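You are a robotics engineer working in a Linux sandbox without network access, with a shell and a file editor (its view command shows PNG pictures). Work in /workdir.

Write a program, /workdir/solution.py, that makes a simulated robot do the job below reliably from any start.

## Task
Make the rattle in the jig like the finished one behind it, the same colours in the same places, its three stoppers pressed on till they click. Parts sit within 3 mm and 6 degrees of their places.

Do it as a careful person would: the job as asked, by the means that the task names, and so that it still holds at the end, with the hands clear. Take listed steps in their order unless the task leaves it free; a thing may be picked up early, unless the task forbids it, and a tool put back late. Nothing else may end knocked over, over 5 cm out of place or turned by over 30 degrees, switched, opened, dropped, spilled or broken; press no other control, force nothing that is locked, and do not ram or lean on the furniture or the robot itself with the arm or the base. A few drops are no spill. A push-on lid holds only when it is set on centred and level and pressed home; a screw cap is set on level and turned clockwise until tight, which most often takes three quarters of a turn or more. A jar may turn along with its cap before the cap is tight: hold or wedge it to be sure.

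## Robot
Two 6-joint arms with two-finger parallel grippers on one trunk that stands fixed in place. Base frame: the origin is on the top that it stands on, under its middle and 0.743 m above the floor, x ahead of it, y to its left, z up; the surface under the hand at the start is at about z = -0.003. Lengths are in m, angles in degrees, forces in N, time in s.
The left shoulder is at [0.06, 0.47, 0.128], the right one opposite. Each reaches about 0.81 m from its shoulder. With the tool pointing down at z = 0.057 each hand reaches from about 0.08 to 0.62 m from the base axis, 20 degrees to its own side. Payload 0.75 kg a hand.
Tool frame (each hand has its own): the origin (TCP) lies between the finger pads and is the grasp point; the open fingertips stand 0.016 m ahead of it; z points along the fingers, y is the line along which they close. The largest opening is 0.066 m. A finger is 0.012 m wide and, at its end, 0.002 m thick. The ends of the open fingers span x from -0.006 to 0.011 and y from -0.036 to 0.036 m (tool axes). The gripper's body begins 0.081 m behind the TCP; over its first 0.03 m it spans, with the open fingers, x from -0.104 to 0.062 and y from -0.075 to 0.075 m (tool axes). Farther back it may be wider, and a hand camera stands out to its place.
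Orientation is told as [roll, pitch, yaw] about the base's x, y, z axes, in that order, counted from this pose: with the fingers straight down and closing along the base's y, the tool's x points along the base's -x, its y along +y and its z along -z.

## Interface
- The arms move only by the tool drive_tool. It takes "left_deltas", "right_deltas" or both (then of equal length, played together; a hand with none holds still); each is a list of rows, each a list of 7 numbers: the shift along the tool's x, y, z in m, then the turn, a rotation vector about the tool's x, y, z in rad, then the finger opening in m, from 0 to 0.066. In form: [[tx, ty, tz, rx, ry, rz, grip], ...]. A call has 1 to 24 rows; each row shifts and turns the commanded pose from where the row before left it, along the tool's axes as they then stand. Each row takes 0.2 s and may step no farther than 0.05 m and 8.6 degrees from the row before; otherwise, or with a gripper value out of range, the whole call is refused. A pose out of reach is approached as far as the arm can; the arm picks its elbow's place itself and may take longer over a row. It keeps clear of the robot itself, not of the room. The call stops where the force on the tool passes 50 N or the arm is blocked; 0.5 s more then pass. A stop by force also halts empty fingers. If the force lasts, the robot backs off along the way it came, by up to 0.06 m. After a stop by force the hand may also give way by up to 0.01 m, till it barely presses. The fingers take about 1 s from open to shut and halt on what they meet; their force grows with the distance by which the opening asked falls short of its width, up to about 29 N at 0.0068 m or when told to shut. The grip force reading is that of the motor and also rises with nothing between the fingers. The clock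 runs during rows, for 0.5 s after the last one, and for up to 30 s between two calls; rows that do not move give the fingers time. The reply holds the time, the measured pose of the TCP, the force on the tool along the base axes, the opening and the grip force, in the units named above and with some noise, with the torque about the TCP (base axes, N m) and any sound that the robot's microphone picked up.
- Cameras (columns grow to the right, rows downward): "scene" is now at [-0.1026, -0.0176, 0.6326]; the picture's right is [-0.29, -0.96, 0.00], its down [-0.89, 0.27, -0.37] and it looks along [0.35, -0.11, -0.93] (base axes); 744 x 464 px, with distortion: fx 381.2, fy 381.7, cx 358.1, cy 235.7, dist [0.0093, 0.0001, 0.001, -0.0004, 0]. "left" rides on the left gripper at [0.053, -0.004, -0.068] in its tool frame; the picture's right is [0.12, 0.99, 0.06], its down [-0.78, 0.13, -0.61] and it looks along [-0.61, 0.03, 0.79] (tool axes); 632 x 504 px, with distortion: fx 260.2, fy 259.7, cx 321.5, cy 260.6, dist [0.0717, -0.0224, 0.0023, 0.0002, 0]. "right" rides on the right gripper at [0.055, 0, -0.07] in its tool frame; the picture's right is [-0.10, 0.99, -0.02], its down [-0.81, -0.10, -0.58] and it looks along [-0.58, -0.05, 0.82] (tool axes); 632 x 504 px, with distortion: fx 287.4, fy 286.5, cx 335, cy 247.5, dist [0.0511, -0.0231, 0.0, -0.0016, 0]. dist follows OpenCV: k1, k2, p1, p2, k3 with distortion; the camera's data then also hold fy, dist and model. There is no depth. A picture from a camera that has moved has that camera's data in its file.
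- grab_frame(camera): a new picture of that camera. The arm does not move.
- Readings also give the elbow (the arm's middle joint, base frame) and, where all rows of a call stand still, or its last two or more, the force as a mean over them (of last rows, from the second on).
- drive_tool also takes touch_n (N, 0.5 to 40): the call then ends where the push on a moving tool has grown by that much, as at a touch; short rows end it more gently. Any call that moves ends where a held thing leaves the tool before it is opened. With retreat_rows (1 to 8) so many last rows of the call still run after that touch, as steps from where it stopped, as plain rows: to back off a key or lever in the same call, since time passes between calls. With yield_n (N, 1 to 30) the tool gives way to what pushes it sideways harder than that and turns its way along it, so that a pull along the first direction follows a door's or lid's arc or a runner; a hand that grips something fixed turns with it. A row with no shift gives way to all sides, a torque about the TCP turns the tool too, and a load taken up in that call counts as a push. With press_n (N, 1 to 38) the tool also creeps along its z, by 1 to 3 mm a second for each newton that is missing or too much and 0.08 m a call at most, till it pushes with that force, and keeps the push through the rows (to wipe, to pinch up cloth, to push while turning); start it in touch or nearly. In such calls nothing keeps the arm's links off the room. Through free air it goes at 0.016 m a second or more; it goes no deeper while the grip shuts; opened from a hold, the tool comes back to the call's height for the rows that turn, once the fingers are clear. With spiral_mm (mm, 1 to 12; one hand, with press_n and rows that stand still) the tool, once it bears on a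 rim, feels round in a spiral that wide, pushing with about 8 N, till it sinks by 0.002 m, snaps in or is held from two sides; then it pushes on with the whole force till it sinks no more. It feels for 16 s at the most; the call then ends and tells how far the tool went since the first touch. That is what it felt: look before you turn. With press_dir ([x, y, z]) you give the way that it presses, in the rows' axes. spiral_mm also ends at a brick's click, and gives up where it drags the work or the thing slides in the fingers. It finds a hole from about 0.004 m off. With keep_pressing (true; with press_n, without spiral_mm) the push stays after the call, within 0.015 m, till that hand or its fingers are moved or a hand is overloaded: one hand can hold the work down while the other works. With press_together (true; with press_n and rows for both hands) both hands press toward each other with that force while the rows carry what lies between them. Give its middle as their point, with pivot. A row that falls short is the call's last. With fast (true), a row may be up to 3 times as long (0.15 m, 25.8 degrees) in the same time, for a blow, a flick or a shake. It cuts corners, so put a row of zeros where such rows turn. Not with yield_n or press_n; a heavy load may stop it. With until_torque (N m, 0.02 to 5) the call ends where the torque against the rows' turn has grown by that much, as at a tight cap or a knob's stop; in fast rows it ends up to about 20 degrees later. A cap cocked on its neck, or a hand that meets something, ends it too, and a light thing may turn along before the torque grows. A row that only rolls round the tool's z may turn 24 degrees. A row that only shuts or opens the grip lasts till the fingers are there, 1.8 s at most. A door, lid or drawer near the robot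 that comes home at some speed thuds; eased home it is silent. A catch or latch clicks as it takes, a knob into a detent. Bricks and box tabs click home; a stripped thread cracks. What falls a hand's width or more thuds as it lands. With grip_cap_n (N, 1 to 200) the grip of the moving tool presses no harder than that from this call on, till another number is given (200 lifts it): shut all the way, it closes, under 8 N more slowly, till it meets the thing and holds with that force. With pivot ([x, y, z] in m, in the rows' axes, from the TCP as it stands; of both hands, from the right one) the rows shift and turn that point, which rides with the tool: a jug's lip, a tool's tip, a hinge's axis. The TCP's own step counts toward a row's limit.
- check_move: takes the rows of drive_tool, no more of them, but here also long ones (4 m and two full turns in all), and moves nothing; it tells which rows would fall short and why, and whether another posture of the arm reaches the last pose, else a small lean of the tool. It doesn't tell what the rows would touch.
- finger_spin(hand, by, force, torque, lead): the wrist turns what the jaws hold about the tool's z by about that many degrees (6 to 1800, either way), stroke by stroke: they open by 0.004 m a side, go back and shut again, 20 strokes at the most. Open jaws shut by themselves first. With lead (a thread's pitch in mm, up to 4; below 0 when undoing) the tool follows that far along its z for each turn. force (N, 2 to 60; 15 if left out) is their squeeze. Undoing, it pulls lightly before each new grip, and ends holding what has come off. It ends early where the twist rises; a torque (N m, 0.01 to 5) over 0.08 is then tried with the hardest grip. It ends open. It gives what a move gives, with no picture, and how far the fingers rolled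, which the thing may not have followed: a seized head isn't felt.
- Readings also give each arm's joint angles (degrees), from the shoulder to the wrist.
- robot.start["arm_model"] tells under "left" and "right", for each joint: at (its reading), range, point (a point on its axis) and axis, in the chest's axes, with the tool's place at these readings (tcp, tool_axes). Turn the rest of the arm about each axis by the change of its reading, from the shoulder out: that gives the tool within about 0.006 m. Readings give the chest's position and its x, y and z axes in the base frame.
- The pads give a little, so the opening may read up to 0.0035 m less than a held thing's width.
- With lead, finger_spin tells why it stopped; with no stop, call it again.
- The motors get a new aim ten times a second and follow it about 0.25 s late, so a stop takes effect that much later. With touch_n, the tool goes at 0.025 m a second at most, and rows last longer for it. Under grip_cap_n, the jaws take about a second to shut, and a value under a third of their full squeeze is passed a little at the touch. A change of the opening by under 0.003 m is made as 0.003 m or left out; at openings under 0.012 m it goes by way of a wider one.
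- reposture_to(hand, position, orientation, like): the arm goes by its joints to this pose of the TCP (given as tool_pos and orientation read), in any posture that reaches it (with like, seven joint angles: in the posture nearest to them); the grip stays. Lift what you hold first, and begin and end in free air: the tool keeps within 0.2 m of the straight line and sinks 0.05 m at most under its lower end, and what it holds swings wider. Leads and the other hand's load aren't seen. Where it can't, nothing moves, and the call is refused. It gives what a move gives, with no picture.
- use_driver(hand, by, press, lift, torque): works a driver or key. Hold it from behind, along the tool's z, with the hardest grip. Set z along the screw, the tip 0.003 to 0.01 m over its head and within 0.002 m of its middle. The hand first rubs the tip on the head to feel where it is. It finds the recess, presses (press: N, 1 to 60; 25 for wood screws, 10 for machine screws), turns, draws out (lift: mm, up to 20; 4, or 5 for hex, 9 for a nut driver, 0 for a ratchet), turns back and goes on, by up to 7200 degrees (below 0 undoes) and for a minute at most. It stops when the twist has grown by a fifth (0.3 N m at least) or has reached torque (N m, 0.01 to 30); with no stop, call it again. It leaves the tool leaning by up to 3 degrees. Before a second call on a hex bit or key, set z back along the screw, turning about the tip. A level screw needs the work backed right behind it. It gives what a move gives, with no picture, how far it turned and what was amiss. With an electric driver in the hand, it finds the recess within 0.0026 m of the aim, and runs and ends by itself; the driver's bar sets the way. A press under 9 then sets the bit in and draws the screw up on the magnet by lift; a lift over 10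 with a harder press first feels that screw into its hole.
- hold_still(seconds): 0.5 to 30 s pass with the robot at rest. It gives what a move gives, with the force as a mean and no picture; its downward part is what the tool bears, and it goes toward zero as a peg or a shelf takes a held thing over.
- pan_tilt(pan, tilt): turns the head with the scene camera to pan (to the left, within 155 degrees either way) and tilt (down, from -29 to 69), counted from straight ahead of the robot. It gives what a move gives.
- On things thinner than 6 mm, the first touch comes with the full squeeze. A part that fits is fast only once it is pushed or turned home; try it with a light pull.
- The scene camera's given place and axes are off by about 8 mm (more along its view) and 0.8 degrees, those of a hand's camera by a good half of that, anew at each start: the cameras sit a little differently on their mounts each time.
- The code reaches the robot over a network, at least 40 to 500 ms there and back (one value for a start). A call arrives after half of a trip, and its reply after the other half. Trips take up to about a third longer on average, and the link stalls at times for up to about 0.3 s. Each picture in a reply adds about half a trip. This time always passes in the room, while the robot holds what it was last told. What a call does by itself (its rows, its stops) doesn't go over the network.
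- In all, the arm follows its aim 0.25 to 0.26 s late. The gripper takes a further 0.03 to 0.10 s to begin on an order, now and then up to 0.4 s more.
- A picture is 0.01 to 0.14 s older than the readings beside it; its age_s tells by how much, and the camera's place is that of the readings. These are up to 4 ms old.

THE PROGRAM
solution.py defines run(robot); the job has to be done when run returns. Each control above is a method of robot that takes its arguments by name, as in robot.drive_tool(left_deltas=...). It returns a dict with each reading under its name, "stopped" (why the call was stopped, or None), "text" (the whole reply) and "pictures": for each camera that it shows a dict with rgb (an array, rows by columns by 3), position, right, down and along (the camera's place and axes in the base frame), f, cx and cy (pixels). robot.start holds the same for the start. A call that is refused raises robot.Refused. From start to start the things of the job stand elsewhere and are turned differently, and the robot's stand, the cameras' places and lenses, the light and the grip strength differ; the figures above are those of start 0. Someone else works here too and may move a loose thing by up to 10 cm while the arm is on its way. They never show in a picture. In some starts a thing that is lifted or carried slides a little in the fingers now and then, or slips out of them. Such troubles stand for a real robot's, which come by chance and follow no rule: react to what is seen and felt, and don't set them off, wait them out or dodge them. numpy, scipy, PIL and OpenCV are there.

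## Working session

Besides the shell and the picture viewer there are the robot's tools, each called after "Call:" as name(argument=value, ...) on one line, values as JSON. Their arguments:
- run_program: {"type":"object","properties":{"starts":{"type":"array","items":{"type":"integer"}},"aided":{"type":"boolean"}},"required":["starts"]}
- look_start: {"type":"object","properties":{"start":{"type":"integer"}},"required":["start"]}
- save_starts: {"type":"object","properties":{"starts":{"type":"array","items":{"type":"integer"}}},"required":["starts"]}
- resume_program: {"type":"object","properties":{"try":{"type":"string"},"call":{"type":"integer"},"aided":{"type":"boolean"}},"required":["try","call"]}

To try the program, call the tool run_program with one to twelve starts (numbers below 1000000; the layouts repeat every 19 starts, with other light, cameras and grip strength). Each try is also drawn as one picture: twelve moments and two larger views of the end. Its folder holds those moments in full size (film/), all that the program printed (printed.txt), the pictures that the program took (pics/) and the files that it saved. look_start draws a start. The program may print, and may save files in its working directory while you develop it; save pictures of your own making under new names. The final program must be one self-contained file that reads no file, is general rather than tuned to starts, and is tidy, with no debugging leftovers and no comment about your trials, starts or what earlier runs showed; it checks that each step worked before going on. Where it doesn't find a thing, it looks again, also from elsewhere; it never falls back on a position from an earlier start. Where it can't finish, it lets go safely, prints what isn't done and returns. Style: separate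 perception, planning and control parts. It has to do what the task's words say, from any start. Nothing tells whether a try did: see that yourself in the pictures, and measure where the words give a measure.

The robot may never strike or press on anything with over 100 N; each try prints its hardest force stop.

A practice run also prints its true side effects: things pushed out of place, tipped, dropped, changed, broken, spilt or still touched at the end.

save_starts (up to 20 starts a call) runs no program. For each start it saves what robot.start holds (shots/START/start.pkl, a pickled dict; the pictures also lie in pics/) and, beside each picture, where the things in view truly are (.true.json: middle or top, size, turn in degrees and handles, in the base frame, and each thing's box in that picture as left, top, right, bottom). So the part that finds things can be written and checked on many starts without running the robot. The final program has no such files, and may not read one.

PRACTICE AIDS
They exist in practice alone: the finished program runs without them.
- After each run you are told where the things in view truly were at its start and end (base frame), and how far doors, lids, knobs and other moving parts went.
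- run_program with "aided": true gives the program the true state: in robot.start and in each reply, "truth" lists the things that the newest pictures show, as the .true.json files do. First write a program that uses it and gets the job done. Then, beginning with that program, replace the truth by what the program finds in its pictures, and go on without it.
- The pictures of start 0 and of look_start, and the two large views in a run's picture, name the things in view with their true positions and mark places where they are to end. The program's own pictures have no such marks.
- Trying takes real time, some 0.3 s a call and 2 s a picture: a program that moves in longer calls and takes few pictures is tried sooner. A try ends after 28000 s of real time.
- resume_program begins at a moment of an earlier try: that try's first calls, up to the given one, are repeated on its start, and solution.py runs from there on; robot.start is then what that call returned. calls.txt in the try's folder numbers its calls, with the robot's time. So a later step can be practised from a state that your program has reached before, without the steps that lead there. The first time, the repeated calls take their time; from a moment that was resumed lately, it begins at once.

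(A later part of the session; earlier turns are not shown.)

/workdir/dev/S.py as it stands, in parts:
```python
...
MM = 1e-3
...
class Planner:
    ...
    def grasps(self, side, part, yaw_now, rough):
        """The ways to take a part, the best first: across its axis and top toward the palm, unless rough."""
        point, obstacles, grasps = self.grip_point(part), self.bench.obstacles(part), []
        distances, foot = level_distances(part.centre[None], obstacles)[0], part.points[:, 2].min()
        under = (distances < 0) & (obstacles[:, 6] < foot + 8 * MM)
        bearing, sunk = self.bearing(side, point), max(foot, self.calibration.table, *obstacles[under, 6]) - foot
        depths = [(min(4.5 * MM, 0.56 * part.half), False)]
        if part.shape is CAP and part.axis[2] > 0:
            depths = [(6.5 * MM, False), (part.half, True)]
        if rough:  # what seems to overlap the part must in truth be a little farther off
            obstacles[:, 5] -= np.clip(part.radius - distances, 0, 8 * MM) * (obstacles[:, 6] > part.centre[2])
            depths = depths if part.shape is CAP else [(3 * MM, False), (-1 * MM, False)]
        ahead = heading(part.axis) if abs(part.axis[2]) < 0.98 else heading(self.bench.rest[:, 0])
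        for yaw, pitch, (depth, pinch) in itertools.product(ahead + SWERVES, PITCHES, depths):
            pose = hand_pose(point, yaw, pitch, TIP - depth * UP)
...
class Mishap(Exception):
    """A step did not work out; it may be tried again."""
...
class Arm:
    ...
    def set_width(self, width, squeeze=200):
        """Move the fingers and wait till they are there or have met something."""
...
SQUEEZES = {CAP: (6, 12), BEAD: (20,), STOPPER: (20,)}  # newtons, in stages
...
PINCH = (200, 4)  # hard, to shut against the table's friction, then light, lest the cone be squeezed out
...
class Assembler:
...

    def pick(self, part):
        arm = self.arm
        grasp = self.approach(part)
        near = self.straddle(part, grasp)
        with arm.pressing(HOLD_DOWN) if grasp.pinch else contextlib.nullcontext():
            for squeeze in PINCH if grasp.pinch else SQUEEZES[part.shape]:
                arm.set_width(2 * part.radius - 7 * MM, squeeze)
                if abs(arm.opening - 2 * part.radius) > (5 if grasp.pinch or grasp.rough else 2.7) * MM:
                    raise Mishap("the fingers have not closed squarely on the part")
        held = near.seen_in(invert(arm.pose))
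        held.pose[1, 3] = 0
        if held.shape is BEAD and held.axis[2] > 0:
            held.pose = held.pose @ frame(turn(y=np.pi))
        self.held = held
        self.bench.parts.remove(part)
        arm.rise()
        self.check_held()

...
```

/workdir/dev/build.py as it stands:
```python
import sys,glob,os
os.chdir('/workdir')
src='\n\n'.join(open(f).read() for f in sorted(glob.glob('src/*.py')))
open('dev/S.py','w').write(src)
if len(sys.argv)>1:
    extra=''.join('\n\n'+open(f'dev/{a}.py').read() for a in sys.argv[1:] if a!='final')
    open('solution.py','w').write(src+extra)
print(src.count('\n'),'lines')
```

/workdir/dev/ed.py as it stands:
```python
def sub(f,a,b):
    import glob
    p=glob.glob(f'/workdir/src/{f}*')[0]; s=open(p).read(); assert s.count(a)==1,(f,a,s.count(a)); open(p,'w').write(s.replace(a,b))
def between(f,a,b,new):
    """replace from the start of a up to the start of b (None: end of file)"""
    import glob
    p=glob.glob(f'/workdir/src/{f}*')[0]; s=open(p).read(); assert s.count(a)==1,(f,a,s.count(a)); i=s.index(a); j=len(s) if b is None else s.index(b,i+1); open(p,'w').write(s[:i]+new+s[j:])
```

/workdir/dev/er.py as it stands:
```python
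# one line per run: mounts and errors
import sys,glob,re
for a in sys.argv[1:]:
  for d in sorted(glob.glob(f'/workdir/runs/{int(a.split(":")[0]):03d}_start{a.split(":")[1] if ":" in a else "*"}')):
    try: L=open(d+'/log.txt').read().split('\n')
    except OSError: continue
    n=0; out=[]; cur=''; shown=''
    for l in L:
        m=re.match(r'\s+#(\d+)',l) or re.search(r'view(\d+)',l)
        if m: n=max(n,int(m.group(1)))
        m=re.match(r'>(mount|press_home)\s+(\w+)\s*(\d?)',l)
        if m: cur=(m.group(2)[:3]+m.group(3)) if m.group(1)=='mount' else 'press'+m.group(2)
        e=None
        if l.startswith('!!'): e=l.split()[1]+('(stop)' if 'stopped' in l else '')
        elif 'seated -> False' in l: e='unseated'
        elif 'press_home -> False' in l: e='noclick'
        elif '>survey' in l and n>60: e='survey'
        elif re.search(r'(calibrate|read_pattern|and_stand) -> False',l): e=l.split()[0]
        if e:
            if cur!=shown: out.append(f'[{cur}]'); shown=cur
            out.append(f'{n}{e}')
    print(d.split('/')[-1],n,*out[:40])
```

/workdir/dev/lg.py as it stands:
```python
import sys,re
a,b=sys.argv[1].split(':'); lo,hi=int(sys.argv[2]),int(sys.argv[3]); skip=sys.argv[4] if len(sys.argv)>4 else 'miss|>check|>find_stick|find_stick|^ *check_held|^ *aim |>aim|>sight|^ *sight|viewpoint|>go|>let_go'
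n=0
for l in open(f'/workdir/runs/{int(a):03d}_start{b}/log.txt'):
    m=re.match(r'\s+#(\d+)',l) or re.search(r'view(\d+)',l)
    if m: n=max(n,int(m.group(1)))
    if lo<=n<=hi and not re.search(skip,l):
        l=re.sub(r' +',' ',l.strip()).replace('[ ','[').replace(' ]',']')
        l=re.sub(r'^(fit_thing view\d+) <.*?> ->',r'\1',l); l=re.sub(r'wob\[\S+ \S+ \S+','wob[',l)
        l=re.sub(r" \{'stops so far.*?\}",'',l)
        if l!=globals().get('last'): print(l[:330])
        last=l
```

Call:
run_program(starts=[76,77,78,79,80,81,82,83])

```text
start 76: the program ran to its end; ended at 913 s after 586 calls; force stops 0; side effects: none; picture: runs/043_start76/film.png
truly, at the start (base frame, m): red bottle top middle [0.127, 0.276, 0.021], turned 94.0 degrees; white bead middle [0.169, -0.35, 0.005], turned 107.0 degrees; yellow bottle top middle [0.142, 0.214, 0.021], turned -76.0 degrees; green bottle top middle [0.063, 0.257, 0.021], turned -68.0 degrees; black bead middle [0.358, -0.095, 0.005], turned -108.0 degrees; red bottle top middle [0.08, 0.199, 0.021], turned 112.0 degrees; yellow bottle top middle [0.095, 0.137, 0.021], turned 109.0 degrees; blue bead middle [0.318, -0.485, 0.005], turned -47.0 degrees; green bottle top middle [0.158, 0.154, 0.021], turned 89.0 degrees; stopper middle [0.295, -0.258, 0.017], turned -97.0 degrees; stopper middle [0.259, -0.337, 0.017], turned -16.0 degrees; stopper middle [0.268, -0.42, 0.017], turned 8.0 degrees; bead board middle [0.267, -0.344, 0.006], turned -79.0 degrees; bottle top board middle [0.112, 0.205, 0.01], turned -75.0 degrees; finished rattle middle [0.462, -0.057, 0.105], turned -86.0 degrees
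truly, at the end (base frame, m): red bottle top middle [0.233, -0.052, 0.022], turned -10.0 degrees; white bead middle [0.232, -0.052, 0.033], turned 59.0 degrees; yellow bottle top middle [0.241, -0.183, 0.022], turned -179.0 degrees; green bottle top middle [0.236, -0.118, 0.022], turned -163.0 degrees; black bead middle [0.237, -0.117, 0.033], turned 87.0 degrees; red bottle top middle [0.237, -0.118, 0.04], turned 23.0 degrees; yellow bottle top middle [0.232, -0.052, 0.04], turned -10.0 degrees; blue bead middle [0.241, -0.183, 0.033], turned 48.0 degrees; green bottle top middle [0.241, -0.182, 0.04], turned -17.0 degrees; stopper middle [0.24, -0.183, 0.06], turned -111.0 degrees; stopper middle [0.231, -0.052, 0.06], turned -42.0 degrees; stopper middle [0.236, -0.117, 0.06], turned 70.0 degrees; bead board middle [0.267, -0.344, 0.006], turned -79.0 degrees; bottle top board middle [0.109, 0.213, 0.01], turned -76.0 degrees; rattle stick middle [0.233, -0.072, 0.034], turned -86.0 degrees
calls 586 cpu 91 filled [4, 4, 4] 236sight

start 77: the program ran to its end; ended at 1091 s after 591 calls; force stops 0; side effects: none; picture: runs/043_start77/film.png
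truly, at the start (base frame, m): red bottle top middle [0.156, 0.203, 0.019], turned 99.0 degrees; white bead middle [0.194, -0.309, 0.003], turned -171.0 degrees; yellow bottle top middle [0.224, 0.255, 0.019], turned -94.0 degrees; green bottle top middle [0.212, 0.135, 0.019], turned 96.0 degrees; black bead middle [0.284, -0.156, 0.003], turned -167.0 degrees; red bottle top middle [0.149, 0.141, 0.019], turned -99.0 degrees; yellow bottle top middle [0.16, 0.262, 0.019], turned 83.0 degrees; blue bead middle [0.385, -0.374, 0.003], turned 17.0 degrees; green bottle top middle [0.219, 0.197, 0.019], turned 90.0 degrees; stopper middle [0.328, -0.301, 0.014], turned 105.0 degrees; stopper middle [0.373, -0.451, 0.003], turned 50.0 degrees; stopper middle [0.214, -0.551, 0.003], turned -74.0 degrees; finished rattle middle [0.439, -0.118, 0.104], turned -94.0 degrees; rattle stick middle [0.209, -0.104, 0.031], turned -94.0 degrees; bottle top board middle [0.187, 0.199, 0.007], turned -96.0 degrees; bead board middle [0.312, -0.358, 0.004], turned -84.0 degrees
truly, at the end (base frame, m): red bottle top middle [0.208, -0.147, 0.037], turned -11.0 degrees; yellow bottle top middle [0.205, -0.21, 0.019], turned 141.0 degrees; green bottle top middle [0.208, -0.148, 0.019], turned -24.0 degrees; black bead middle [0.208, -0.147, 0.03], turned 133.0 degrees; red bottle top middle [0.211, -0.084, 0.019], turned 154.0 degrees; yellow bottle top middle [0.212, -0.084, 0.037], turned -39.0 degrees; blue bead middle [0.204, -0.21, 0.03], turned 16.0 degrees; green bottle top middle [0.203, -0.21, 0.037], turned -34.0 degrees; stopper middle [0.207, -0.147, 0.056], turned -82.0 degrees; stopper middle [0.211, -0.084, 0.056], turned 125.0 degrees; stopper middle [0.203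, -0.21, 0.056], turned -57.0 degrees; bead board middle [0.312, -0.358, 0.004], turned -84.0 degrees; bottle top board middle [0.186, 0.2, 0.007], turned -96.0 degrees; finished rattle middle [0.439, -0.118, 0.104], turned -94.0 degrees; rattle stick middle [0.21, -0.104, 0.031], turned -93.0 degrees
calls 591 cpu 63 filled [4, 4, 4]

start 78: the program ran to its end; ended at 1017 s after 614 calls; force stops 0; side effects: none; picture: runs/043_start78/film.png
truly, at the start (base frame, m): red bottle top middle [0.362, 0.239, 0.021], turned -72.0 degrees; white bead middle [0.187, -0.338, 0.017], turned 72.0 degrees; yellow bottle top middle [0.302, 0.231, 0.021], turned -74.0 degrees; green bottle top middle [0.368, 0.178, 0.021], turned 108.0 degrees; black bead middle [0.304, -0.263, 0.005], turned -81.0 degrees; red bottle top middle [0.306, 0.173, 0.021], turned 109.0 degrees; yellow bottle top middle [0.373, 0.119, 0.021], turned -72.0 degrees; blue bead middle [0.435, -0.51, 0.005], turned -96.0 degrees; green bottle top middle [0.314, 0.113, 0.021], turned -90.0 degrees; stopper middle [0.243, -0.368, 0.017], turned -177.0 degrees; stopper middle [0.252, -0.429, 0.017], turned -34.0 degrees; stopper middle [0.261, -0.463, 0.017], turned -52.0 degrees; rattle stick middle [0.325, -0.102, 0.033], turned -93.0 degrees; finished rattle middle [0.555, -0.113, 0.106], turned -93.0 degrees; bottle top board middle [0.337, 0.175, 0.01], turned -84.0 degrees; bead board middle [0.243, -0.413, 0.006], turned -88.0 degrees
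truly, at the end (base frame, m): red bottle top middle [0.327, -0.083, 0.022], turned 148.0 degrees; yellow bottle top middle [0.326, -0.082, 0.039], turned 71.0 degrees; green bottle top middle [0.324, -0.145, 0.022], turned -39.0 degrees; red bottle top middle [0.324, -0.144, 0.039], turned -32.0 degrees; yellow bottle top middle [0.322, -0.206, 0.022], turned 153.0 degrees; blue bead middle [0.322, -0.207, 0.033], turned -88.0 degrees; green bottle top middle [0.321, -0.206, 0.039], turned 142.0 degrees; stopper middle [0.321, -0.207, 0.058], turned 154.0 degrees; stopper middle [0.324, -0.145, 0.058], turned -48.0 degrees; stopper middle [0.327, -0.083, 0.058], turned -28.0 degrees; bead board middle [0.243, -0.413, 0.006], turned -88.0 degrees; bottle top board middle [0.338, 0.176, 0.01], turned -85.0 degrees; rattle stick middle [0.326, -0.102, 0.033], turned -93.0 degrees
calls 614 cpu 67 filled [4, 4, 4] 247sight 317pick

start 79: the program ran to its end; ended at 991 s after 605 calls; force stops 0; side effects: none; picture: runs/043_start79/film.png
truly, at the start (base frame, m): red bottle top middle [0.245, 0.157, 0.022], turned 65.0 degrees; white bead middle [0.251, -0.415, 0.005], turned -178.0 degrees; yellow bottle top middle [0.305, 0.221, 0.022], turned -107.0 degrees; green bottle top middle [0.243, 0.218, 0.022], turned 91.0 degrees; black bead middle [0.402, -0.295, 0.005], turned 116.0 degrees; red bottle top middle [0.242, 0.277, 0.022], turned 84.0 degrees; yellow bottle top middle [0.302, 0.282, 0.022], turned 117.0 degrees; blue bead middle [0.413, -0.473, 0.005], turned -2.0 degrees; green bottle top middle [0.309, 0.162, 0.022], turned -88.0 degrees; stopper middle [0.334, -0.244, 0.005], turned 46.0 degrees; stopper middle [0.345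, -0.358, 0.017], turned -154.0 degrees; stopper middle [0.364, -0.455, 0.017], turned -165.0 degrees; finished rattle middle [0.503, -0.055, 0.106], turned -84.0 degrees; rattle stick middle [0.273, -0.077, 0.033], turned -84.0 degrees; bottle top board middle [0.275, 0.219, 0.01], turned -87.0 degrees; bead board middle [0.322, -0.376, 0.006], turned -83.0 degrees
truly, at the end (base frame, m): red bottle top middle [0.273, -0.058, 0.022], turned -50.0 degrees; yellow bottle top middle [0.285, -0.183, 0.022], turned 127.0 degrees; green bottle top middle [0.286, -0.184, 0.04], turned -25.0 degrees; red bottle top middle [0.277, -0.121, 0.04], turned -34.0 degrees; yellow bottle top middle [0.271, -0.058, 0.04], turned -14.0 degrees; green bottle top middle [0.279, -0.12, 0.022], turned 148.0 degrees; stopper middle [0.284, -0.184, 0.059], turned -39.0 degrees; stopper middle [0.272, -0.058, 0.059], turned 140.0 degrees; stopper middle [0.278, -0.121, 0.059], turned -159.0 degrees; bead board middle [0.322, -0.376, 0.006], turned -83.0 degrees; bottle top board middle [0.272, 0.221, 0.01], turned -87.0 degrees; rattle stick middle [0.274, -0.077, 0.033], turned -84.0 degrees
calls 605 cpu 86 filled [4, 4, 4]

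start 80: the program ran to its end; ended at 786 s after 574 calls; force stops 0; side effects: none; picture: runs/043_start80/film.png
truly, at the start (base frame, m): red bottle top middle [0.357, 0.355, 0.014], turned 73.0 degrees; white bead middle [0.187, -0.366, -0.002], turned 88.0 degrees; yellow bottle top middle [0.419, 0.297, 0.014], turned 93.0 degrees; green bottle top middle [0.359, 0.296, 0.014], turned -81.0 degrees; black bead middle [0.165, -0.209, -0.002], turned 60.0 degrees; red bottle top middle [0.419, 0.358, 0.014], turned 87.0 degrees; yellow bottle top middle [0.36, 0.237, 0.014], turned 88.0 degrees; blue bead middle [0.37, -0.265, -0.002], turned -117.0 degrees; green bottle top middle [0.421, 0.24, 0.014], turned -87.0 degrees; stopper middle [0.303, -0.202, 0.009], turned 116.0 degrees; stopper middle [0.304, -0.306, 0.009], turned -29.0 degrees; stopper middle [0.302, -0.425, -0.002], turned 3.0 degrees; bottle top board middle [0.389, 0.297, 0.003], turned -89.0 degrees; bead board middle [0.278, -0.284, -0.001], turned -87.0 degrees; finished rattle middle [0.483, -0.001, 0.099], turned -89.0 degrees
truly, at the end (base frame, m): red bottle top middle [0.255, -0.048, 0.031], turned -85.0 degrees; yellow bottle top middle [0.254, 0.014, 0.031], turned -66.0 degrees; green bottle top middle [0.255, -0.047, 0.014], turned 133.0 degrees; red bottle top middle [0.253, 0.014, 0.014], turned -76.0 degrees; yellow bottle top middle [0.256, -0.109, 0.014], turned -59.0 degrees; green bottle top middle [0.256, -0.109, 0.031], turned 66.0 degrees; stopper middle [0.254, -0.047, 0.05], turned 72.0 degrees; stopper middle [0.255, -0.109, 0.05], turned -65.0 degrees; stopper middle [0.253, 0.014, 0.05], turned -3.0 degrees; bead board middle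 [0.278, -0.284, -0.001], turned -87.0 degrees; bottle top board middle [0.388, 0.299, 0.003], turned -89.0 degrees
calls 574 cpu 63 filled [4, 4, 4] 388pick

start 81: the program ran to its end; ended at 909 s after 581 calls; force stops 0; side effects: none; picture: runs/043_start81/film.png
truly, at the start (base frame, m): red bottle top middle [0.372, 0.191, 0.021], turned 20.0 degrees; white bead middle [0.429, -0.54, 0.004], turned 91.0 degrees; yellow bottle top middle [0.278, 0.112, 0.021], turned -131.0 degrees; green bottle top middle [0.332, 0.241, 0.021], turned -141.0 degrees; black bead middle [0.524, -0.484, 0.004], turned 80.0 degrees; red bottle top middle [0.326, 0.152, 0.021], turned 40.0 degrees; yellow bottle top middle [0.285, 0.203, 0.021], turned 17.0 degrees; blue bead middle [0.329, -0.333, 0.004], turned -32.0 degrees; green bottle top middle [0.237, 0.162, 0.021], turned 38.0 degrees; stopper middle [0.262, -0.347, 0.016], turned -148.0 degrees; stopper middle [0.293, -0.378, 0.016], turned -180.0 degrees; stopper middle [0.356, -0.462, 0.016], turned 121.0 degrees; rattle stick middle [0.388, -0.109, 0.033], turned -89.0 degrees; bottle top board middle [0.306, 0.177, 0.009], turned -141.0 degrees; finished rattle middle [0.619, -0.106, 0.105], turned -89.0 degrees; bead board middle [0.282, -0.403, 0.005], turned -61.0 degrees
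truly, at the end (base frame, m): red bottle top middle [0.39, -0.089, 0.021], turned -109.0 degrees; white bead middle [0.389, -0.089, 0.032], turned 106.0 degrees; yellow bottle top middle [0.389, -0.088, 0.039], turned 109.0 degrees; green bottle top middle [0.391, -0.153, 0.021], turned 73.0 degrees; black bead middle [0.39, -0.153, 0.032], turned 106.0 degrees; red bottle top middle [0.391, -0.154, 0.039], turned -86.0 degrees; yellow bottle top middle [0.392, -0.218, 0.021], turned -105.0 degrees; blue bead middle [0.391, -0.218, 0.032], turned -42.0 degrees; green bottle top middle [0.391, -0.218, 0.039], turned -79.0 degrees; stopper middle [0.391, -0.218, 0.059], turned -177.0 degrees; stopper middle [0.39, -0.153, 0.059], turned -179.0 degrees; stopper middle [0.389, -0.089, 0.059], turned 120.0 degrees; bead board middle [0.282, -0.403, 0.005], turned -61.0 degrees; bottle top board middle [0.304, 0.178, 0.009], turned -141.0 degrees; rattle stick middle [0.389, -0.109, 0.033], turned -89.0 degrees
calls 581 cpu 57 filled [4, 4, 4]

start 82: the program ran to its end; ended at 936 s after 655 calls; force stops 0; side effects: none; picture: runs/043_start82/film.png
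truly, at the start (base frame, m): red bottle top middle [0.372, 0.114, 0.022], turned -145.0 degrees; white bead middle [0.131, -0.196, 0.006], turned 153.0 degrees; yellow bottle top middle [0.423, 0.076, 0.022], turned 45.0 degrees; green bottle top middle [0.499, 0.172, 0.022], turned -141.0 degrees; black bead middle [-0.061, -0.111, 0.006], turned 134.0 degrees; red bottle top middle [0.448, 0.209, 0.022], turned 68.0 degrees; yellow bottle top middle [0.463, 0.124, 0.022], turned -115.0 degrees; blue bead middle [0.16, -0.115, 0.006], turned -174.0 degrees; green bottle top middle [0.411, 0.164, 0.022], turned 49.0 degrees; stopper middle [0.028, -0.206, 0.017], turned 61.0 degrees; stopper middle [-0.004, -0.25, 0.017], turned -67.0 degrees; stopper middle [-0.043, -0.315, 0.017], turned -123.0 degrees; finished rattle middle [0.354, -0.146, 0.106], turned -131.0 degrees; rattle stick middle [0.18, 0.005, 0.034], turned -131.0 degrees; bottle top board middle [0.437, 0.143, 0.011], turned -128.0 degrees
truly, at the end (base frame, m): red bottle top middle [0.194, 0.02, 0.023], turned 39.0 degrees; white bead middle [0.194, 0.02, 0.034], turned 48.0 degrees; yellow bottle top middle [0.194, 0.02, 0.04], turned 175.0 degrees; green bottle top middle [0.111, -0.077, 0.04], turned 32.0 degrees; red bottle top middle [0.152, -0.028, 0.04], turned -113.0 degrees; yellow bottle top middle [0.111, -0.077, 0.023], turned -3.0 degrees; green bottle top middle [0.152, -0.027, 0.023], turned -112.0 degrees; stopper middle [0.193, 0.02, 0.06], turned -72.0 degrees; stopper middle [0.11, -0.077, 0.06], turned 147.0 degrees; stopper middle [0.152, -0.028, 0.06], turned 64.0 degrees; finished rattle middle [0.354, -0.146, 0.106], turned -131.0 degrees; bead board middle [-0.018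, -0.264, 0.007], turned -109.0 degrees; rattle stick middle [0.181, 0.005, 0.034], turned -131.0 degrees; bottle top board middle [0.437, 0.146, 0.011], turned -128.0 degrees
calls 655 cpu 75 filled [4, 4, 4] 185pick 238go 238go 238go 238go 301sight 367pick

start 83: the program ran to its end; ended at 1404 s after 845 calls; force stops 0; side effects: none; picture: runs/043_start83/film.png
truly, at the start (base frame, m): red bottle top middle [0.112, 0.239, 0.024], turned -113.0 degrees; white bead middle [0.35, -0.125, 0.006], turned -59.0 degrees; yellow bottle top middle [0.156, 0.364, 0.024], turned -113.0 degrees; green bottle top middle [0.135, 0.301, 0.024], turned 58.0 degrees; black bead middle [0.217, -0.254, 0.006], turned 167.0 degrees; red bottle top middle [0.221, 0.341, 0.024], turned 66.0 degrees; yellow bottle top middle [0.199, 0.276, 0.024], turned 85.0 degrees; blue bead middle [0.393, -0.095, 0.006], turned -44.0 degrees; green bottle top middle [0.178, 0.215, 0.024], turned 71.0 degrees; stopper middle [0.384, -0.193, 0.019], turned -33.0 degrees; stopper middle [0.446, -0.312, 0.019], turned 91.0 degrees; stopper middle [0.363, -0.436, 0.006], turned 112.0 degrees; bead board middle [0.385, -0.287, 0.007], turned -63.0 degrees; bottle top board middle [0.167, 0.289, 0.011], turned -109.0 degrees
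truly, at the end (base frame, m): 
Not done: the yellow bottle top did not get onto pin 1. The three pins hold [2, 2, 2] of their 4 parts each.
calls 845 cpu 126 filled [2, 2, 2] 159pick 202go 246pick 301pick 384sight 476pick 492pick 514pick 533pick 559pick 579pick 599pick
```

```bash
cd /workdir/dev; python3 er.py 43 | cut -c1-420; python3 lg.py 43:83 440 845 'miss|fit_thing|locate|>go|go ->|sight|>approach|inspect|>find|mount|recover|>pick|learn' | grep -A3 "straddled\|find ->\|!!\|>lay" | grep -v "w66\| n1 \|^--\|w4[0-9]\.[0-9]>\|!!.*squarely" | cut -c1-140 | sed "s/{'grip_cap_n': //" | head -90
```

```text
043_start76 586 [blu2] 236sight 250survey [ora1] 491survey [ora2] 543survey
043_start77 591
043_start78 614 [bla1] 247sight [yel0] 317pick
043_start79 605 [whi0] 208survey
043_start80 574 [whi0] 191survey [gre2] 388pick
043_start81 581
043_start82 655 [yel2] 185pick [whi0] 238go 238go 238go 238go [blu2] 301sight [yel0] 367pick
043_start83 845 [yel2] 159pick 202go(stop) 204survey 246pick 301pick [bla1] 384sight [yel0] 452survey 476pick 492pick 514pick 533pick 559pick 579pick 599pick 615pick 635pick 658pick 675pick 694pick 713pick 732pick 752pick 769pick 788pick 806pick 825pick 841pick
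find -> <yellow [222.7 -100.3 6.2] ax[1. 1.5 -57.3] q4.00> 5.8s
approach -> <grasp [214.8 -101.1 18.1]y6t[40.3 4.] w47 c51.4> 0.5s
straddled yellow [-0.1 0.3 -1.7] ax [30. 4.6 48.6]
#476 t778 r n3 [212.2 -100.8 23.7] [1.2, -45.0, 3.9] F [0.3, 1.6, -6.3] w26.2>26.8/0.1 6}
find -> <yellow [219.9 -97.3 -0.9] ax[-0.4 0.2 -57.3] q4.00> 2.3s
approach -> <grasp [211.9 -98. 11.]y6t[40.3 4.] w47 c51.4> 0.5s
straddled yellow [-0.2 -0.7 1.8] ax [40.3 0.3 40.7]
#492 t806 r n3 [209.8 -97.1 16.6] [0.7, -44.8, 4.8] F [-13.3, -13.9, 18.0] w26.2>48.8/5.0 6}
find -> <yellow [218.9 -96.6 -0.1] ax[0.4 0.3 -57.3] q4.00> 1.8s
approach -> <grasp [211. -97.4 11.8]y6t[40.3 4.] w47 c52.9> 0.5s
straddled yellow [0.3 -1.3 0.9] ax [40.3 0.2 40.7]
#514 t842 r n3 [210.3 -97.1 16.4] [0.7, -45.0, 4.6] F [-14.7, -1.3, 21.0] w26.2>49.0/4.0 6}
find -> <yellow [219.3 -97.4 0.2] ax[-0.1 0. -57.3] q4.00> 1.7s
approach -> <grasp [211.3 -98.2 12.1]y6t[40.3 4.] w47 c51.8> 0.5s
straddled yellow [1.5 -1. -0.5] ax [40.8 0.2 40.2]
#533 t872 r n3 [211.1 -97.4 16.4] [0.6, -45.0, 4.8] F [-7.6, -7.2, 19.2] w26.2>47.6/7.4 6}
find -> <yellow [219.2 -96.9 0.6] ax[0.3 0.5 -57.3] q4.00> 4.0s
approach -> <grasp [211.2 -97.7 12.5]y6t[40.3 4.] w47 c52.4> 0.5s
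straddled yellow [0.3 -1. 1.2] ax [40.4 0.1 40.6]
#559 t928 r n3 [210.2 -97. 16.4] [0.7, -45.1, 5.0] F [-13.0, -0.3, 19.4] w26.2>48.4/3.5 6}
find -> <yellow [219.5 -97.2 -0.1] ax[-0.5 0.2 -57.3] q4.00> 2.3s
approach -> <grasp [211.6 -98. 11.8]y6t[40.3 4.] w47 c51.3> 0.5s
straddled yellow [1. -2.1 0.9] ax [40.7 -0.1 40.4]
#578 t958 r n3 [210.5 -97.7 16.5] [0.6, -45.4, 4.9] F [-11.9, -2.3, 20.8] w26.2>44.8/4.1 6}
#579 t960 r n3 [210.5 -97.7 16.5] [0.6, -45.4, 4.9] F [-12.2, -3.3, 20.9] w26.2>44.8/5.1 6}
find -> <yellow [219.1 -96.7 -0.1] ax[0.5 0.3 -57.3] q4.00> 1.4s
approach -> <grasp [211.2 -97.5 11.7]y6t[40.3 4.] w47 c53.0> 0.5s
straddled yellow [-0.6 -3. 3.] ax [40. -0.4 41.]
#598 t993 r n3 [208.5 -98.1 16.5] [0.7, -45.0, 4.9] F [-12.8, -2.5, 18.7] w26.2>42.4/4.5 6}
#599 t994 r n3 [208.5 -98.1 16.5] [0.7, -45.0, 4.9] F [-14.3, -3.9, 19.1] w26.2>42.4/4.4 6}
find -> <yellow [219.7 -97.3 -0.5] ax[-0.2 0.1 -57.3] q4.00> 1.9s
approach -> <grasp [211.8 -98.1 11.4]y6t[40.3 4.] w47 c52.0> 0.5s
straddled yellow [-0.2 -0.4 1.7] ax [40.2 0. 40.8]
#615 t1020 r n3 [209.6 -98.3 16.6] [0.7, -44.9, 4.6] F [-12.0, -12.8, 15.2] w26.2>48.4/4.0 6}
find -> <yellow [219.6 -97.1 -0.1] ax[-0.5 0.1 -57.3] q4.00> 1.6s
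approach -> <grasp [211.8 -98.9 11.8]y13t[39.5 9.2] w47 c51.5> 0.5s
straddled yellow [-0. -0.4 2.2] ax [39.9 0.1 41.1]
#635 t1051 r n3 [210.3 -98.9 16.7] [0.8, -44.9, 11.8] F [-13.9, -20.9, 22.0] w26.2>48.4/4.1 6}
find -> <yellow [219.2 -96.8 0.4] ax[0.3 0.4 -57.3] q4.00> 1.5s
approach -> <grasp [211.2 -97.6 12.3]y6t[40.3 4.] w47 c52.5> 0.5s
straddled yellow [0.2 -1.4 1.3] ax [40.2 -0.2 40.8]
#657 t1087 r n3 [210. -97.6 16.5] [0.8, -44.8, 4.4] F [-10.1, -7.7, 19.6] w26.2>46.8/5.5 6}
#658 t1088 r n3 [210. -97.6 16.5] [0.8, -44.8, 4.4] F [-10.4, -7.9, 19.3] w26.2>46.8/4.8 6}
find -> <yellow [219.7 -97.2 -0.2] ax[-0.4 -0. -57.3] q4.00> 2.0s
approach -> <grasp [211.8 -98. 11.7]y6t[40.3 4.] w47 c51.3> 0.5s
straddled yellow [0.2 -2.3 1.6] ax [40.5 -0.1 40.6]
#675 t1117 r n3 [209.5 -96.3 16.6] [0.8, -44.9, 4.5] F [-14.2, -21.1, 19.6] w26.2>49.2/5.0 6}
find -> <yellow [218.9 -96.7 -0.] ax[0.5 0.3 -57.3] q4.00> 1.6s
approach -> <grasp [211. -97.5 11.9]y6t[40.3 4.] w47 c53.0> 0.5s
straddled yellow [1. -0.6 0.5] ax [40.4 0.1 40.7]
#693 t1149 r n3 [211.1 -98.2 16.4] [0.6, -45.0, 4.8] F [-8.9, -7.1, 16.6] w26.2>46.6/4.0 6}
#694 t1151 r n3 [211.1 -98.3 16.4] [0.6, -45.0, 4.8] F [-8.0, -6.6, 17.7] w26.2>46.6/4.5 6}
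find -> <yellow [219.5 -97.5 -0.4] ax[0. 0.1 -57.3] q4.00> 1.7s
approach -> <grasp [211.5 -98.3 11.5]y6t[40.3 4.] w47 c52.2> 0.5s
straddled yellow [0.4 -2.4 0.6] ax [40.6 0.2 40.5]
#712 t1180 r n3 [211. -96.9 16.6] [0.6, -45.1, 4.2] F [-16.1, -10.0, 18.5] w26.2>44.4/4.2 6}
#713 t1181 r n3 [211. -96.9 16.6] [0.6, -45.1, 4.2] F [-14.8, -10.0, 19.1] w26.2>44.4/4.3 6}
find -> <yellow [219.6 -97. -0.4] ax[-0.3 0.2 -57.3] q4.00> 1.7s
approach -> <grasp [211.6 -97.8 11.5]y6t[40.3 4.] w47 c51.7> 0.5s
straddled yellow [-0.6 -0.1 1.2] ax [40.4 0.2 40.6]
#732 t1210 r n3 [209. -98.5 16.4] [0.7, -44.7, 4.6] F [-9.6, -19.0, 14.7] w26.2>48.6/4.0 6}
find -> <yellow [219.4 -96.9 -0.5] ax[0.2 0.6 -57.3] q4.00> 1.9s
approach -> <grasp [211.4 -97.7 11.4]y6t[40.3 4.] w47 c52.5> 0.4s
straddled yellow [-0.3 -0.9 1.9] ax [40.6 -0.5 40.5]
#751 t1242 r n3 [210.1 -97.1 16.8] [1.4, -45.1, 4.2] F [-11.9, -13.0, 16.1] w26.2>44.8/3.9 6}
#752 t1243 r n3 [210.2 -97.1 16.8] [1.4, -45.1, 4.2] F [-11.4, -13.2, 16.2] w26.2>44.8/3.4 6}
find -> <yellow [219.8 -97.2 -0.3] ax[-0.4 0.2 -57.3] q4.00> 1.8s
approach -> <grasp [211.8 -98. 11.6]y6t[40.3 4.] w47 c51.4> 0.4s
straddled yellow [0.9 -1.3 1.] ax [40.3 -0.2 40.7]
#768 t1271 r n3 [211. -97.4 16.8] [1.1, -44.7, 4.4] F [-11.9, -13.5, 16.4] w26.2>46.4/3.3 6}
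#769 t1272 r n3 [211. -97.4 16.8] [1.1, -44.7, 4.4] F [-12.2, -13.0, 15.5] w26.2>46.4/3.8 6}
find -> <yellow [219. -96.7 -0.] ax[0.4 0.3 -57.3] q4.00> 1.6s
approach -> <grasp [211. -97.5 11.8]y6t[40.3 4.] w47 c53.0> 0.5s
straddled yellow [0.6 -1.1 0.6] ax [40.7 0.4 40.3]
#788 t1305 r n3 [210. -97.6 16.6] [0.5, -45.1, 5.1] F [-6.9, -5.1, 18.3] w26.2>46.8/7.6 6}
find -> <yellow [219.5 -97.4 -0.6] ax[-0.3 0.1 -57.3] q4.00> 1.6s
approach -> <grasp [211.6 -98.2 11.2]y6t[40.3 4.] w47 c51.8> 0.4s
straddled yellow [0.1 -2.2 1.1] ax [40.3 -0. 40.7]
#805 t1332 r n3 [210.8 -97.8 16.5] [0.5, -45.2, 4.9] F [-8.3, -14.0, 15.3] w26.2>41.6/3.8 6}
#806 t1333 r n3 [210.8 -97.7 16.5] [0.5, -45.3, 4.9] F [-8.6, -13.9, 16.0] w26.2>41.4/3.3 6}
find -> <yellow [219.8 -97.1 -0.6] ax[-0.4 0.4 -57.3] q4.00> 1.8s
approach -> <grasp [211.9 -97.9 11.3]y6t[40.3 4.] w47 c51.6> 0.5s
straddled yellow [1.9 -0.7 -0.1] ax [40.8 -0.3 40.2]
#825 t1363 r n3 [211.8 -97.6 16.5] [0.6, -45.3, 4.6] F [-6.8, -10.5, 18.1] w26.2>47.0/5.8 6}
find -> <yellow [219.3 -96.8 0.5] ax[0.1 0.4 -57.3] q4.00> 1.7s
approach -> <grasp [211.4 -97.6 12.4]y6t[40.3 4.] w47 c52.2> 0.5s
straddled yellow [-1.8 1.2 3.1] ax [40.1 0. 40.9]
#840 t1392 r n3 [207.5 -100.5 16.3] [0.6, -44.9, 4.7] F [-11.1, -4.2, 17.6] w26.2>46.2/4.3 6}
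#841 t1394 r n3 [207.5 -100.5 16.3] [0.6, -44.9, 4.7] F [-10.7, -3.8, 17.5] w26.2>46.2/4.4 6}
>withdraw
```

```bash
cd /workdir/dev && python3 - <<'EOF'
from ed import *
sub('40', '''depths = [(min(4.5 * MM, 0.56 * part.half), False)]''', '''depths = [(part.half - 3.5 * MM, False)]''')
sub('60', '''    def pick(self, part):
''', '''    def close_on(self, part, squeezes, tolerance):
        arm, width = self.arm, 2 * part.radius
        for squeeze in squeezes:
            arm.set_width(width - 7 * MM, squeeze)
            if arm.opening > width + tolerance:  # the fingertips may be dragging on the table
                arm.set_width(width - 7 * MM)
                arm.set_width(width - 7 * MM, squeeze)
            if abs(arm.opening - width) > tolerance:
                raise Mishap("the fingers have not closed squarely on the part")

    def pick(self, part):
''')
between('60', '''            for squeeze in PINCH if grasp.pinch''', '''        held = near.seen_in''', '''            self.close_on(part, PINCH if grasp.pinch else SQUEEZES[part.shape], (5 if grasp.rough else 2.7) * MM)
''')
EOF
grep -n "closed" ../src/*.py | cut -c1-140; grep -h TRIAL ../runs/042*/log.txt | awk '$2=="b"{print $12}' | tr '\n' ' '; python3 res.py 43:83 478 1
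```

```text
../src/34_parts.py:71:    """The pixels of a closed loop given in a thing's frame, and its outward normals."""
../src/50_control.py:34:        self.closed = self.clicked = False
../src/50_control.py:119:        self.closed = width < self.opening
../src/60_job.py:246:                raise Mishap("the fingers have not closed squarely on the part")
../src/60_job.py:318:        arm.set_width(arm.width + 18 * MM * arm.closed)
../src/60_job.py:435:        if self.held is not None or self.arm.closed:
-0.6 -1.2 -1.7 -1.7 -2.0 -1.4 -0.1 -0.8 -0.8 -1.2 -1.5 -1.0 -1.7 -1.7 -1.6 -1.8  -1.7 -1.2 -1.7 -1.2 1922 lines
resume at call 478 ('yellow', 0)
```

```bash
cd /workdir/dev && python3 - <<'EOF'
from ed import *
sub('50', '''self.closed = width < self.opening
''', '''self.closed = width <= self.width if self.closed else width < self.width
''')
EOF
python3 res.py 43:83 478 1
```

```text
1922 lines
resume at call 478 ('yellow', 0)
```

Call:
resume_program(try="043_start83", call=478)

```text
start 83: the program ran to its end; ended at 1001 s after 136 calls; force stops 2, the hardest at 50 N; side effects: none; picture: runs/044_start83/film.png
truly, at the start (base frame, m): red bottle top middle [0.112, 0.239, 0.024], turned -113.0 degrees; white bead middle [0.35, -0.125, 0.006], turned -59.0 degrees; yellow bottle top middle [0.156, 0.364, 0.024], turned -113.0 degrees; green bottle top middle [0.135, 0.301, 0.024], turned 58.0 degrees; black bead middle [0.217, -0.254, 0.006], turned 167.0 degrees; red bottle top middle [0.221, 0.341, 0.024], turned 66.0 degrees; yellow bottle top middle [0.199, 0.276, 0.024], turned 85.0 degrees; blue bead middle [0.393, -0.095, 0.006], turned -44.0 degrees; green bottle top middle [0.178, 0.215, 0.024], turned 71.0 degrees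; stopper middle [0.384, -0.193, 0.019], turned -33.0 degrees; stopper middle [0.446, -0.312, 0.019], turned 91.0 degrees; stopper middle [0.363, -0.436, 0.006], turned 112.0 degrees; bead board middle [0.385, -0.287, 0.007], turned -63.0 degrees; bottle top board middle [0.167, 0.289, 0.011], turned -109.0 degrees
truly, at the end (base frame, m): red bottle top middle [0.275, 0.009, 0.024], turned 155.0 degrees; white bead middle [0.275, 0.008, 0.036], turned -68.0 degrees; yellow bottle top middle [0.288, -0.13, 0.024], turned 5.0 degrees; green bottle top middle [0.133, 0.303, 0.024], turned 58.0 degrees; black bead middle [0.281, -0.062, 0.036], turned -124.0 degrees; red bottle top middle [0.219, 0.342, 0.024], turned 66.0 degrees; yellow bottle top middle [0.273, 0.007, 0.044], turned -103.0 degrees; blue bead middle [0.288, -0.131, 0.036], turned -123.0 degrees; green bottle top middle [0.282, -0.061, 0.024], turned -26.0 degrees; stopper middle [0.384, -0.193, 0.019], turned -33.0 degrees; stopper middle [0.446, -0.312, 0.019], turned 91.0 degrees; stopper middle [0.363, -0.436, 0.006], turned 112.0 degrees; bottle top board middle [0.165, 0.29, 0.011], turned -110.0 degrees; bead board middle [0.385, -0.287, 0.007], turned -63.0 degrees
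calls 614 cpu 18 filled [3, 2, 2] 505lay 534close_on 555pick 576close_on
```

```bash
cd /workdir/dev && python3 lg.py 44:83 486 600 'miss|fit_thing|locate|>go|go ->|sight|>approach|inspect|>find|mount|recover|>pick|learn|close_on|check_held' | grep -v "w66" | cut -c1-135 | sed "s/{'grip_cap_n': //" | head -100
```

```text
#486 t797 r n1 [196.3 -101.2 29.] [0.7, -44.8, 12.4] F [-0.9, -3.7, 2.9] w47.2>46.8/0.1
#487 t798 r n1 [196.9 -101.9 29.7] [0.6, -45.0, 12.1] F [-0.1, -4.4, 2.6] w47.2>46.8/0.0
#488 t799 r n1 [196.4 -104. 28.6] [0.0, -44.6, 12.2] F [0.3, -10.1, 1.8] w47.2>46.8/0.1
#489 t800 r n1 [196.3 -102.3 28.6] [0.4, -44.5, 12.3] F [-1.3, -3.7, 2.2] w47.2>46.8/0.2
#490 t802 r n5 [210.7 -99.9 17.5] [1.0, -45.0, 11.8] F [-1.3, -4.1, 4.4] w47.2>46.8/0.0
#492 t803 r n1 [211.4 -100. 16.8] [0.9, -45.0, 11.7] F [-3.4, -13.1, 10.5] w47.2>47.4/1.5
#494 t804 r n1 [211.5 -99.3 16.6] [0.5, -44.6, 12.1] F [-5.0, -13.3, 9.4] w47.2>46.2/0.1
straddled yellow [0.7 0.2 0.9] ax [39.8 0.5 41.2]
#496 t808 r n3 [212.1 -97.6 16.7] [0.6, -44.8, 11.8] F [-3.4, -2.6, 9.0] w26.2>33.2/6.4 6}
#497 t809 r n3 [212.1 -97.6 16.7] [0.6, -44.8, 11.8] F [-3.5, -3.4, 9.1] w26.2>33.2/6.8 6}
#498 t810 r n3 [212.2 -97.2 16.7] [0.5, -44.7, 12.1] F [-4.5, -9.4, 9.0] w26.2>32.8/12.7 12}
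#499 t812 r n4 [212.8 -98.8 42.7] [0.2, -44.3, 11.9] F [0.3, -1.2, -7.5] w26.2>32.8/11.7
held <yellow [4. -0.1 16.6] ax[39.9 0.9 41.1] q0.96>
>set_down
>lay 0.025
#501 t818 r n24 [138.6 -166.6 58.2] [0.0, 23.3, 161.2] F [1.2, 1.9, 5.3] w26.2>32.8/13.0
#502 t821 r n8 [135.3 -146.6 34.1] [0.3, 38.7, -166.2] F [-1.0, 1.3, 7.2] w26.2>32.8/12.2
#503 t822 r n1 [160.8 -140.1 29.2] [0.4, 38.5, -166.3] F [0.3, -9.7, 3.0] w26.2>32.8/12.7
#504 t823 r n3 [161.7 -138.9 29.] [0.5, 38.4, -165.9] F [-0.6, -9.2, 2.0] w26.2>33.2/3.9 3}
#505 t827 r n14 [116.4 -152.2 13.1] [-0.5, 38.6, -167.2] F [-1.2, 1.6, 2.3] w26.2>25.0/0.0 stopped in row 14 (right hand): the held thi
!! lay Mishap('stopped in row 14 (right hand): the held thing left the tool; the commanded pose is now the measured one')
#506 t828 r n3 [116.3 -152.4 13.] [-0.3, 38.6, -167.0] F [1.2, -4.0, -0.2] w44.2>44.0/0.1 200}
#507 t830 r n4 [116.7 -154.5 40.5] [0.3, 38.3, -166.7] F [2.1, -0.9, -9.0] w44.2>44.0/0.1
>survey
#508 t835 r n24 [274.4 -423.3 211.] [0.6, 5.8, 28.5] F [9.4, 3.2, 2.7] w44.2>44.0/0.1
#509 t838 r n7 [259.9 -469.7 237.4] [0.8, 0.6, -0.4] F [0.9, 1.3, -6.7] w44.2>44.0/0.1
>head_view 0 60
head_view -> view511 0.0s
find_boards view511 -> True 0.8s
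survey -> True 2.0s
find -> <yellow [134.6 -146.2 -0.9] ax[0.5 0.9 57.3] q4.00> 1.3s
#517 t857 r n10 [131.2 -141.4 35.1] [-0.2, -0.6, 132.8] F [0.2, 1.4, 5.6] w47.2>47.0/0.0
approach -> <grasp [132.8 -144.2 11.6]y-227t[0. 0.] w47 c101.5> 0.9s
#519 t858 r n1 [131.1 -143.6 28.7] [0.0, -0.4, 132.1] F [0.2, 2.9, 5.3] w47.2>47.0/0.1
#520 t859 r n1 [131.3 -146.1 27.9] [0.5, -0.1, 131.9] F [-0.9, 3.0, 3.3] w47.2>47.0/0.0
#521 t860 r n1 [132.5 -146.7 27.8] [0.5, -0.1, 132.0] F [-0.9, 1.1, 3.5] w47.2>47.0/0.0
#522 t861 r n1 [132.7 -144.9 27.7] [0.2, -0.4, 131.9] F [0.6, 2.6, 2.6] w47.2>47.0/0.0
#523 t862 r n1 [130.8 -144.9 27.6] [0.5, -0.8, 131.8] F [0.8, 3.8, 3.5] w47.2>47.0/0.1
#524 t863 r n1 [130.9 -143.7 19.4] [0.0, -0.7, 132.2] F [0.7, 2.4, 4.5] w47.2>47.0/0.1
#525 t864 r n1 [131.1 -146.1 17.5] [0.0, -0.2, 132.2] F [2.0, 2.7, 4.5] w47.2>47.0/0.1
#526 t865 r n1 [131.3 -146.1 16.4] [0.0, -0.1, 132.3] F [-1.2, -3.6, 2.7] w47.2>47.0/0.2
#527 t866 r n1 [131.3 -144.3 16.3] [-0.5, -0.4, 132.2] F [0.2, -2.0, 2.7] w47.2>47.0/0.2
#528 t867 r n3 [131.5 -143.5 14.9] [-0.3, -0.9, 132.4] F [-1.5, -7.7, 7.7] w47.2>47.0/0.2
straddled yellow [1. 0.8 -2.5] ax [-1.4 -0.5 -57.3]
#530 t868 r n1 [131.6 -143.4 14.9] [-0.3, -0.9, 132.4] F [-1.5, -5.9, 12.2] w47.2>47.2/0.7
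#531 t869 r n1 [131.6 -143.4 14.9] [-0.3, -0.9, 132.4] F [-3.1, -8.1, 14.7] w47.2>47.2/0.3
#532 t870 r n1 [131.5 -143.5 14.9] [-0.2, -1.0, 132.4] F [-1.2, -2.8, 18.5] w47.2>46.8/0.0
#533 t871 r n1 [131.5 -143.5 14.9] [-0.2, -0.9, 132.3] F [-1.2, -2.5, 21.3] w47.2>46.8/0.1
#534 t872 r n3 [130.6 -144.1 14.7] [0.2, -1.0, 132.4] F [-1.5, -1.5, 4.5] w26.2>31.2/23.9 200} stopped in row 3 (right h
#535 t874 r n4 [131.4 -142.2 16.5] [-0.2, -1.1, 132.2] F [-2.4, -3.2, 5.2] w26.2>31.0/19.1
#536 t876 r n3 [132. -141.9 17.7] [-0.4, -1.2, 132.2] F [0.4, -1.0, 1.0] w44.2>44.2/0.0 200}
#537 t877 r n4 [133.5 -144.6 37.8] [0.5, -0.3, 132.2] F [0.8, 1.0, -6.7] w44.2>44.2/0.0
find -> <yellow [136.8 -143.2 -1.3] ax[1.2 0.7 57.3] q4.00> 1.3s
#542 t890 r n10 [137.7 -142.6 36.2] [0.3, 0.5, 4.8] F [2.0, 2.4, 5.2] w47.2>47.0/0.1
approach -> <grasp [139.5 -142.9 11.2]y6t[0. 0.] w47 c101.5> 0.9s
#544 t891 r n1 [138.9 -144.4 27.9] [0.1, 0.1, 5.0] F [0.0, 1.2, 5.4] w47.2>47.0/0.2
#545 t892 r n1 [140.4 -145.8 18.] [0.4, 0.0, 4.7] F [0.1, 2.0, 5.2] w47.2>47.0/0.1
#546 t893 r n1 [139.1 -145.1 16.8] [0.6, 0.5, 4.3] F [-1.0, 0.4, 4.9] w47.2>47.0/0.0
#547 t894 r n3 [138.7 -144.8 14.7] [0.4, 0.4, 4.6] F [-2.7, -8.9, 15.5] w47.2>47.8/1.6
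straddled yellow [-0.5 0.1 -2.5] ax [-0.6 0.2 -57.3]
#549 t895 r n1 [138.6 -144.7 14.7] [0.4, 0.3, 4.6] F [-3.7, -9.5, 17.0] w47.2>47.8/2.3
#550 t896 r n1 [138.6 -144.7 14.7] [0.4, 0.3, 4.6] F [-1.2, -8.2, 21.8] w47.2>47.8/2.3
#551 t898 r n3 [139.1 -144.7 14.6] [0.4, 0.2, 5.1] F [-1.6, -8.1, 22.1] w26.2>32.8/25.3 200}
#552 t899 r n3 [139.1 -144.7 14.6] [0.4, 0.2, 5.1] F [-1.8, -8.4, 22.8] w26.2>32.8/25.5 200}
#553 t901 r n3 [139.1 -144.4 14.6] [0.5, 0.2, 5.1] F [-2.1, -7.4, 24.7] w26.2>33.6/5.9 4}
#554 t903 r n4 [139. -144.4 14.6] [0.3, 0.3, 5.1] F [-2.1, -14.3, 13.5] w26.2>33.6/6.2
#555 t905 r n4 [138.7 -143.6 38.4] [-0.1, 0.5, 5.1] F [-0.7, 0.2, 0.0] w26.2>25.8/0.0 stopped in row 4 (right hand): the held thing lef
!! pick Mishap('stopped in row 4 (right hand): the held thing left the tool; the commanded pose is now the measured one')
#556 t907 r n3 [139.5 -143.7 38.3] [-0.2, 0.4, 5.1] F [1.1, 1.7, 1.1] w44.2>43.8/0.0 200}
#557 t908 r n4 [139.1 -145.1 66.] [-0.4, 0.4, 5.1] F [0.4, -0.2, -8.3] w44.2>43.8/0.0
>survey
#558 t914 r n24 [259.9 -469.3 238.8] [1.8, 0.4, -0.4] F [2.0, 1.3, -7.8] w44.2>43.8/0.1
#559 t914 r n1 [259.9 -469.3 238.8] [1.8, 0.4, -0.4] F [2.4, 1.4, -7.5] w44.2>43.8/0.2
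>head_view 0 60
extra
head_view -> view561 0.0s
find_boards view561 -> True 0.8s
survey -> True 1.9s
find -> <yellow [136.4 -144. -0.9] ax[-0.3 0.5 57.3] q4.00> 1.3s
#567 t934 r n15 [131.6 -146.1 38.4] [-0.7, -0.3, -160.2] F [0.1, 1.6, 4.9] w47.2>46.8/0.0
approach -> <grasp [133.8 -144.9 11.6]y-159t[0. 0.] w47 c101.7> 0.9s
#569 t935 r n1 [132.1 -146.1 27.8] [-0.2, -0.2, -160.3] F [1.2, 3.2, 5.6] w47.2>46.8/0.0
#570 t936 r n1 [131.9 -146.8 16.9] [0.0, -0.2, -160.3] F [-0.3, 2.0, 5.3] w47.2>46.8/0.0
#571 t938 r n3 [132.1 -145.6 14.7] [-0.5, -0.4, -160.1] F [-1.3, 1.3, 17.8] w47.2>47.6/1.9
straddled yellow [0.3 0.3 -3.] ax [-0.8 -0.2 -57.3]
#573 t939 r n1 [132.1 -145.7 14.7] [-0.6, -0.3, -160.1] F [-0.3, -1.4, 18.4] w47.2>47.6/1.3
#574 t940 r n1 [132.1 -145.8 14.7] [-0.6, -0.2, -160.1] F [-1.2, 0.3, 20.0] w47.2>47.2/1.6
#575 t941 r n1 [132.1 -145.8 14.7] [-0.6, -0.3, -160.1] F [-2.8, -0.6, 26.6] w47.2>47.2/0.7
#576 t942 r n3 [133.4 -147.3 14.7] [-0.5, -0.5, -160.1] F [0.0, 1.1, 1.3] w26.2>31.2/22.1 200} stopped in row 3 (right h
#577 t944 r n4 [133.9 -145.7 15.9] [-0.9, -0.2, -160.1] F [-0.3, -8.1, 15.4] w26.2>30.4/19.8
#578 t946 r n3 [134. -145.7 16.] [-1.0, -0.4, -160.1] F [-0.5, 1.0, -0.5] w44.2>44.2/0.0 200}
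#579 t948 r n4 [133.2 -148. 34.4] [0.5, -1.0, -160.2] F [0.4, -0.8, -8.2] w44.2>44.2/0.1
find -> <yellow [139.9 -142.6 -1.2] ax[1.1 0.4 57.3] q4.00> 1.3s
#585 t964 r n15 [140.3 -145.3 35.9] [0.0, 0.7, -62.5] F [0.7, 1.3, 5.7] w47.2>47.0/0.1
approach -> <grasp [141.2 -145. 11.3]y-62t[0. 0.] w47 c101.7> 0.9s
#587 t965 r n1 [139.9 -148.1 26.6] [-0.4, 0.1, -62.5] F [-1.0, -0.3, 4.8] w47.2>47.0/0.0
#588 t966 r n1 [140.6 -147.8 17.5] [0.0, 0.2, -62.9] F [0.7, 2.1, 4.9] w47.2>47.0/0.0
#589 t968 r n4 [140.7 -147.4 14.7] [-0.1, 0.6, -62.7] F [-1.7, -6.6, 12.8] w47.2>47.0/0.1
straddled yellow [0.3 -0.7 -2.4] ax [-0.2 0.3 -57.3]
#591 t969 r n1 [140.8 -147.3 14.7] [0.0, 0.7, -62.7] F [0.5, -0.5, 18.4] w47.2>47.6/1.5
```

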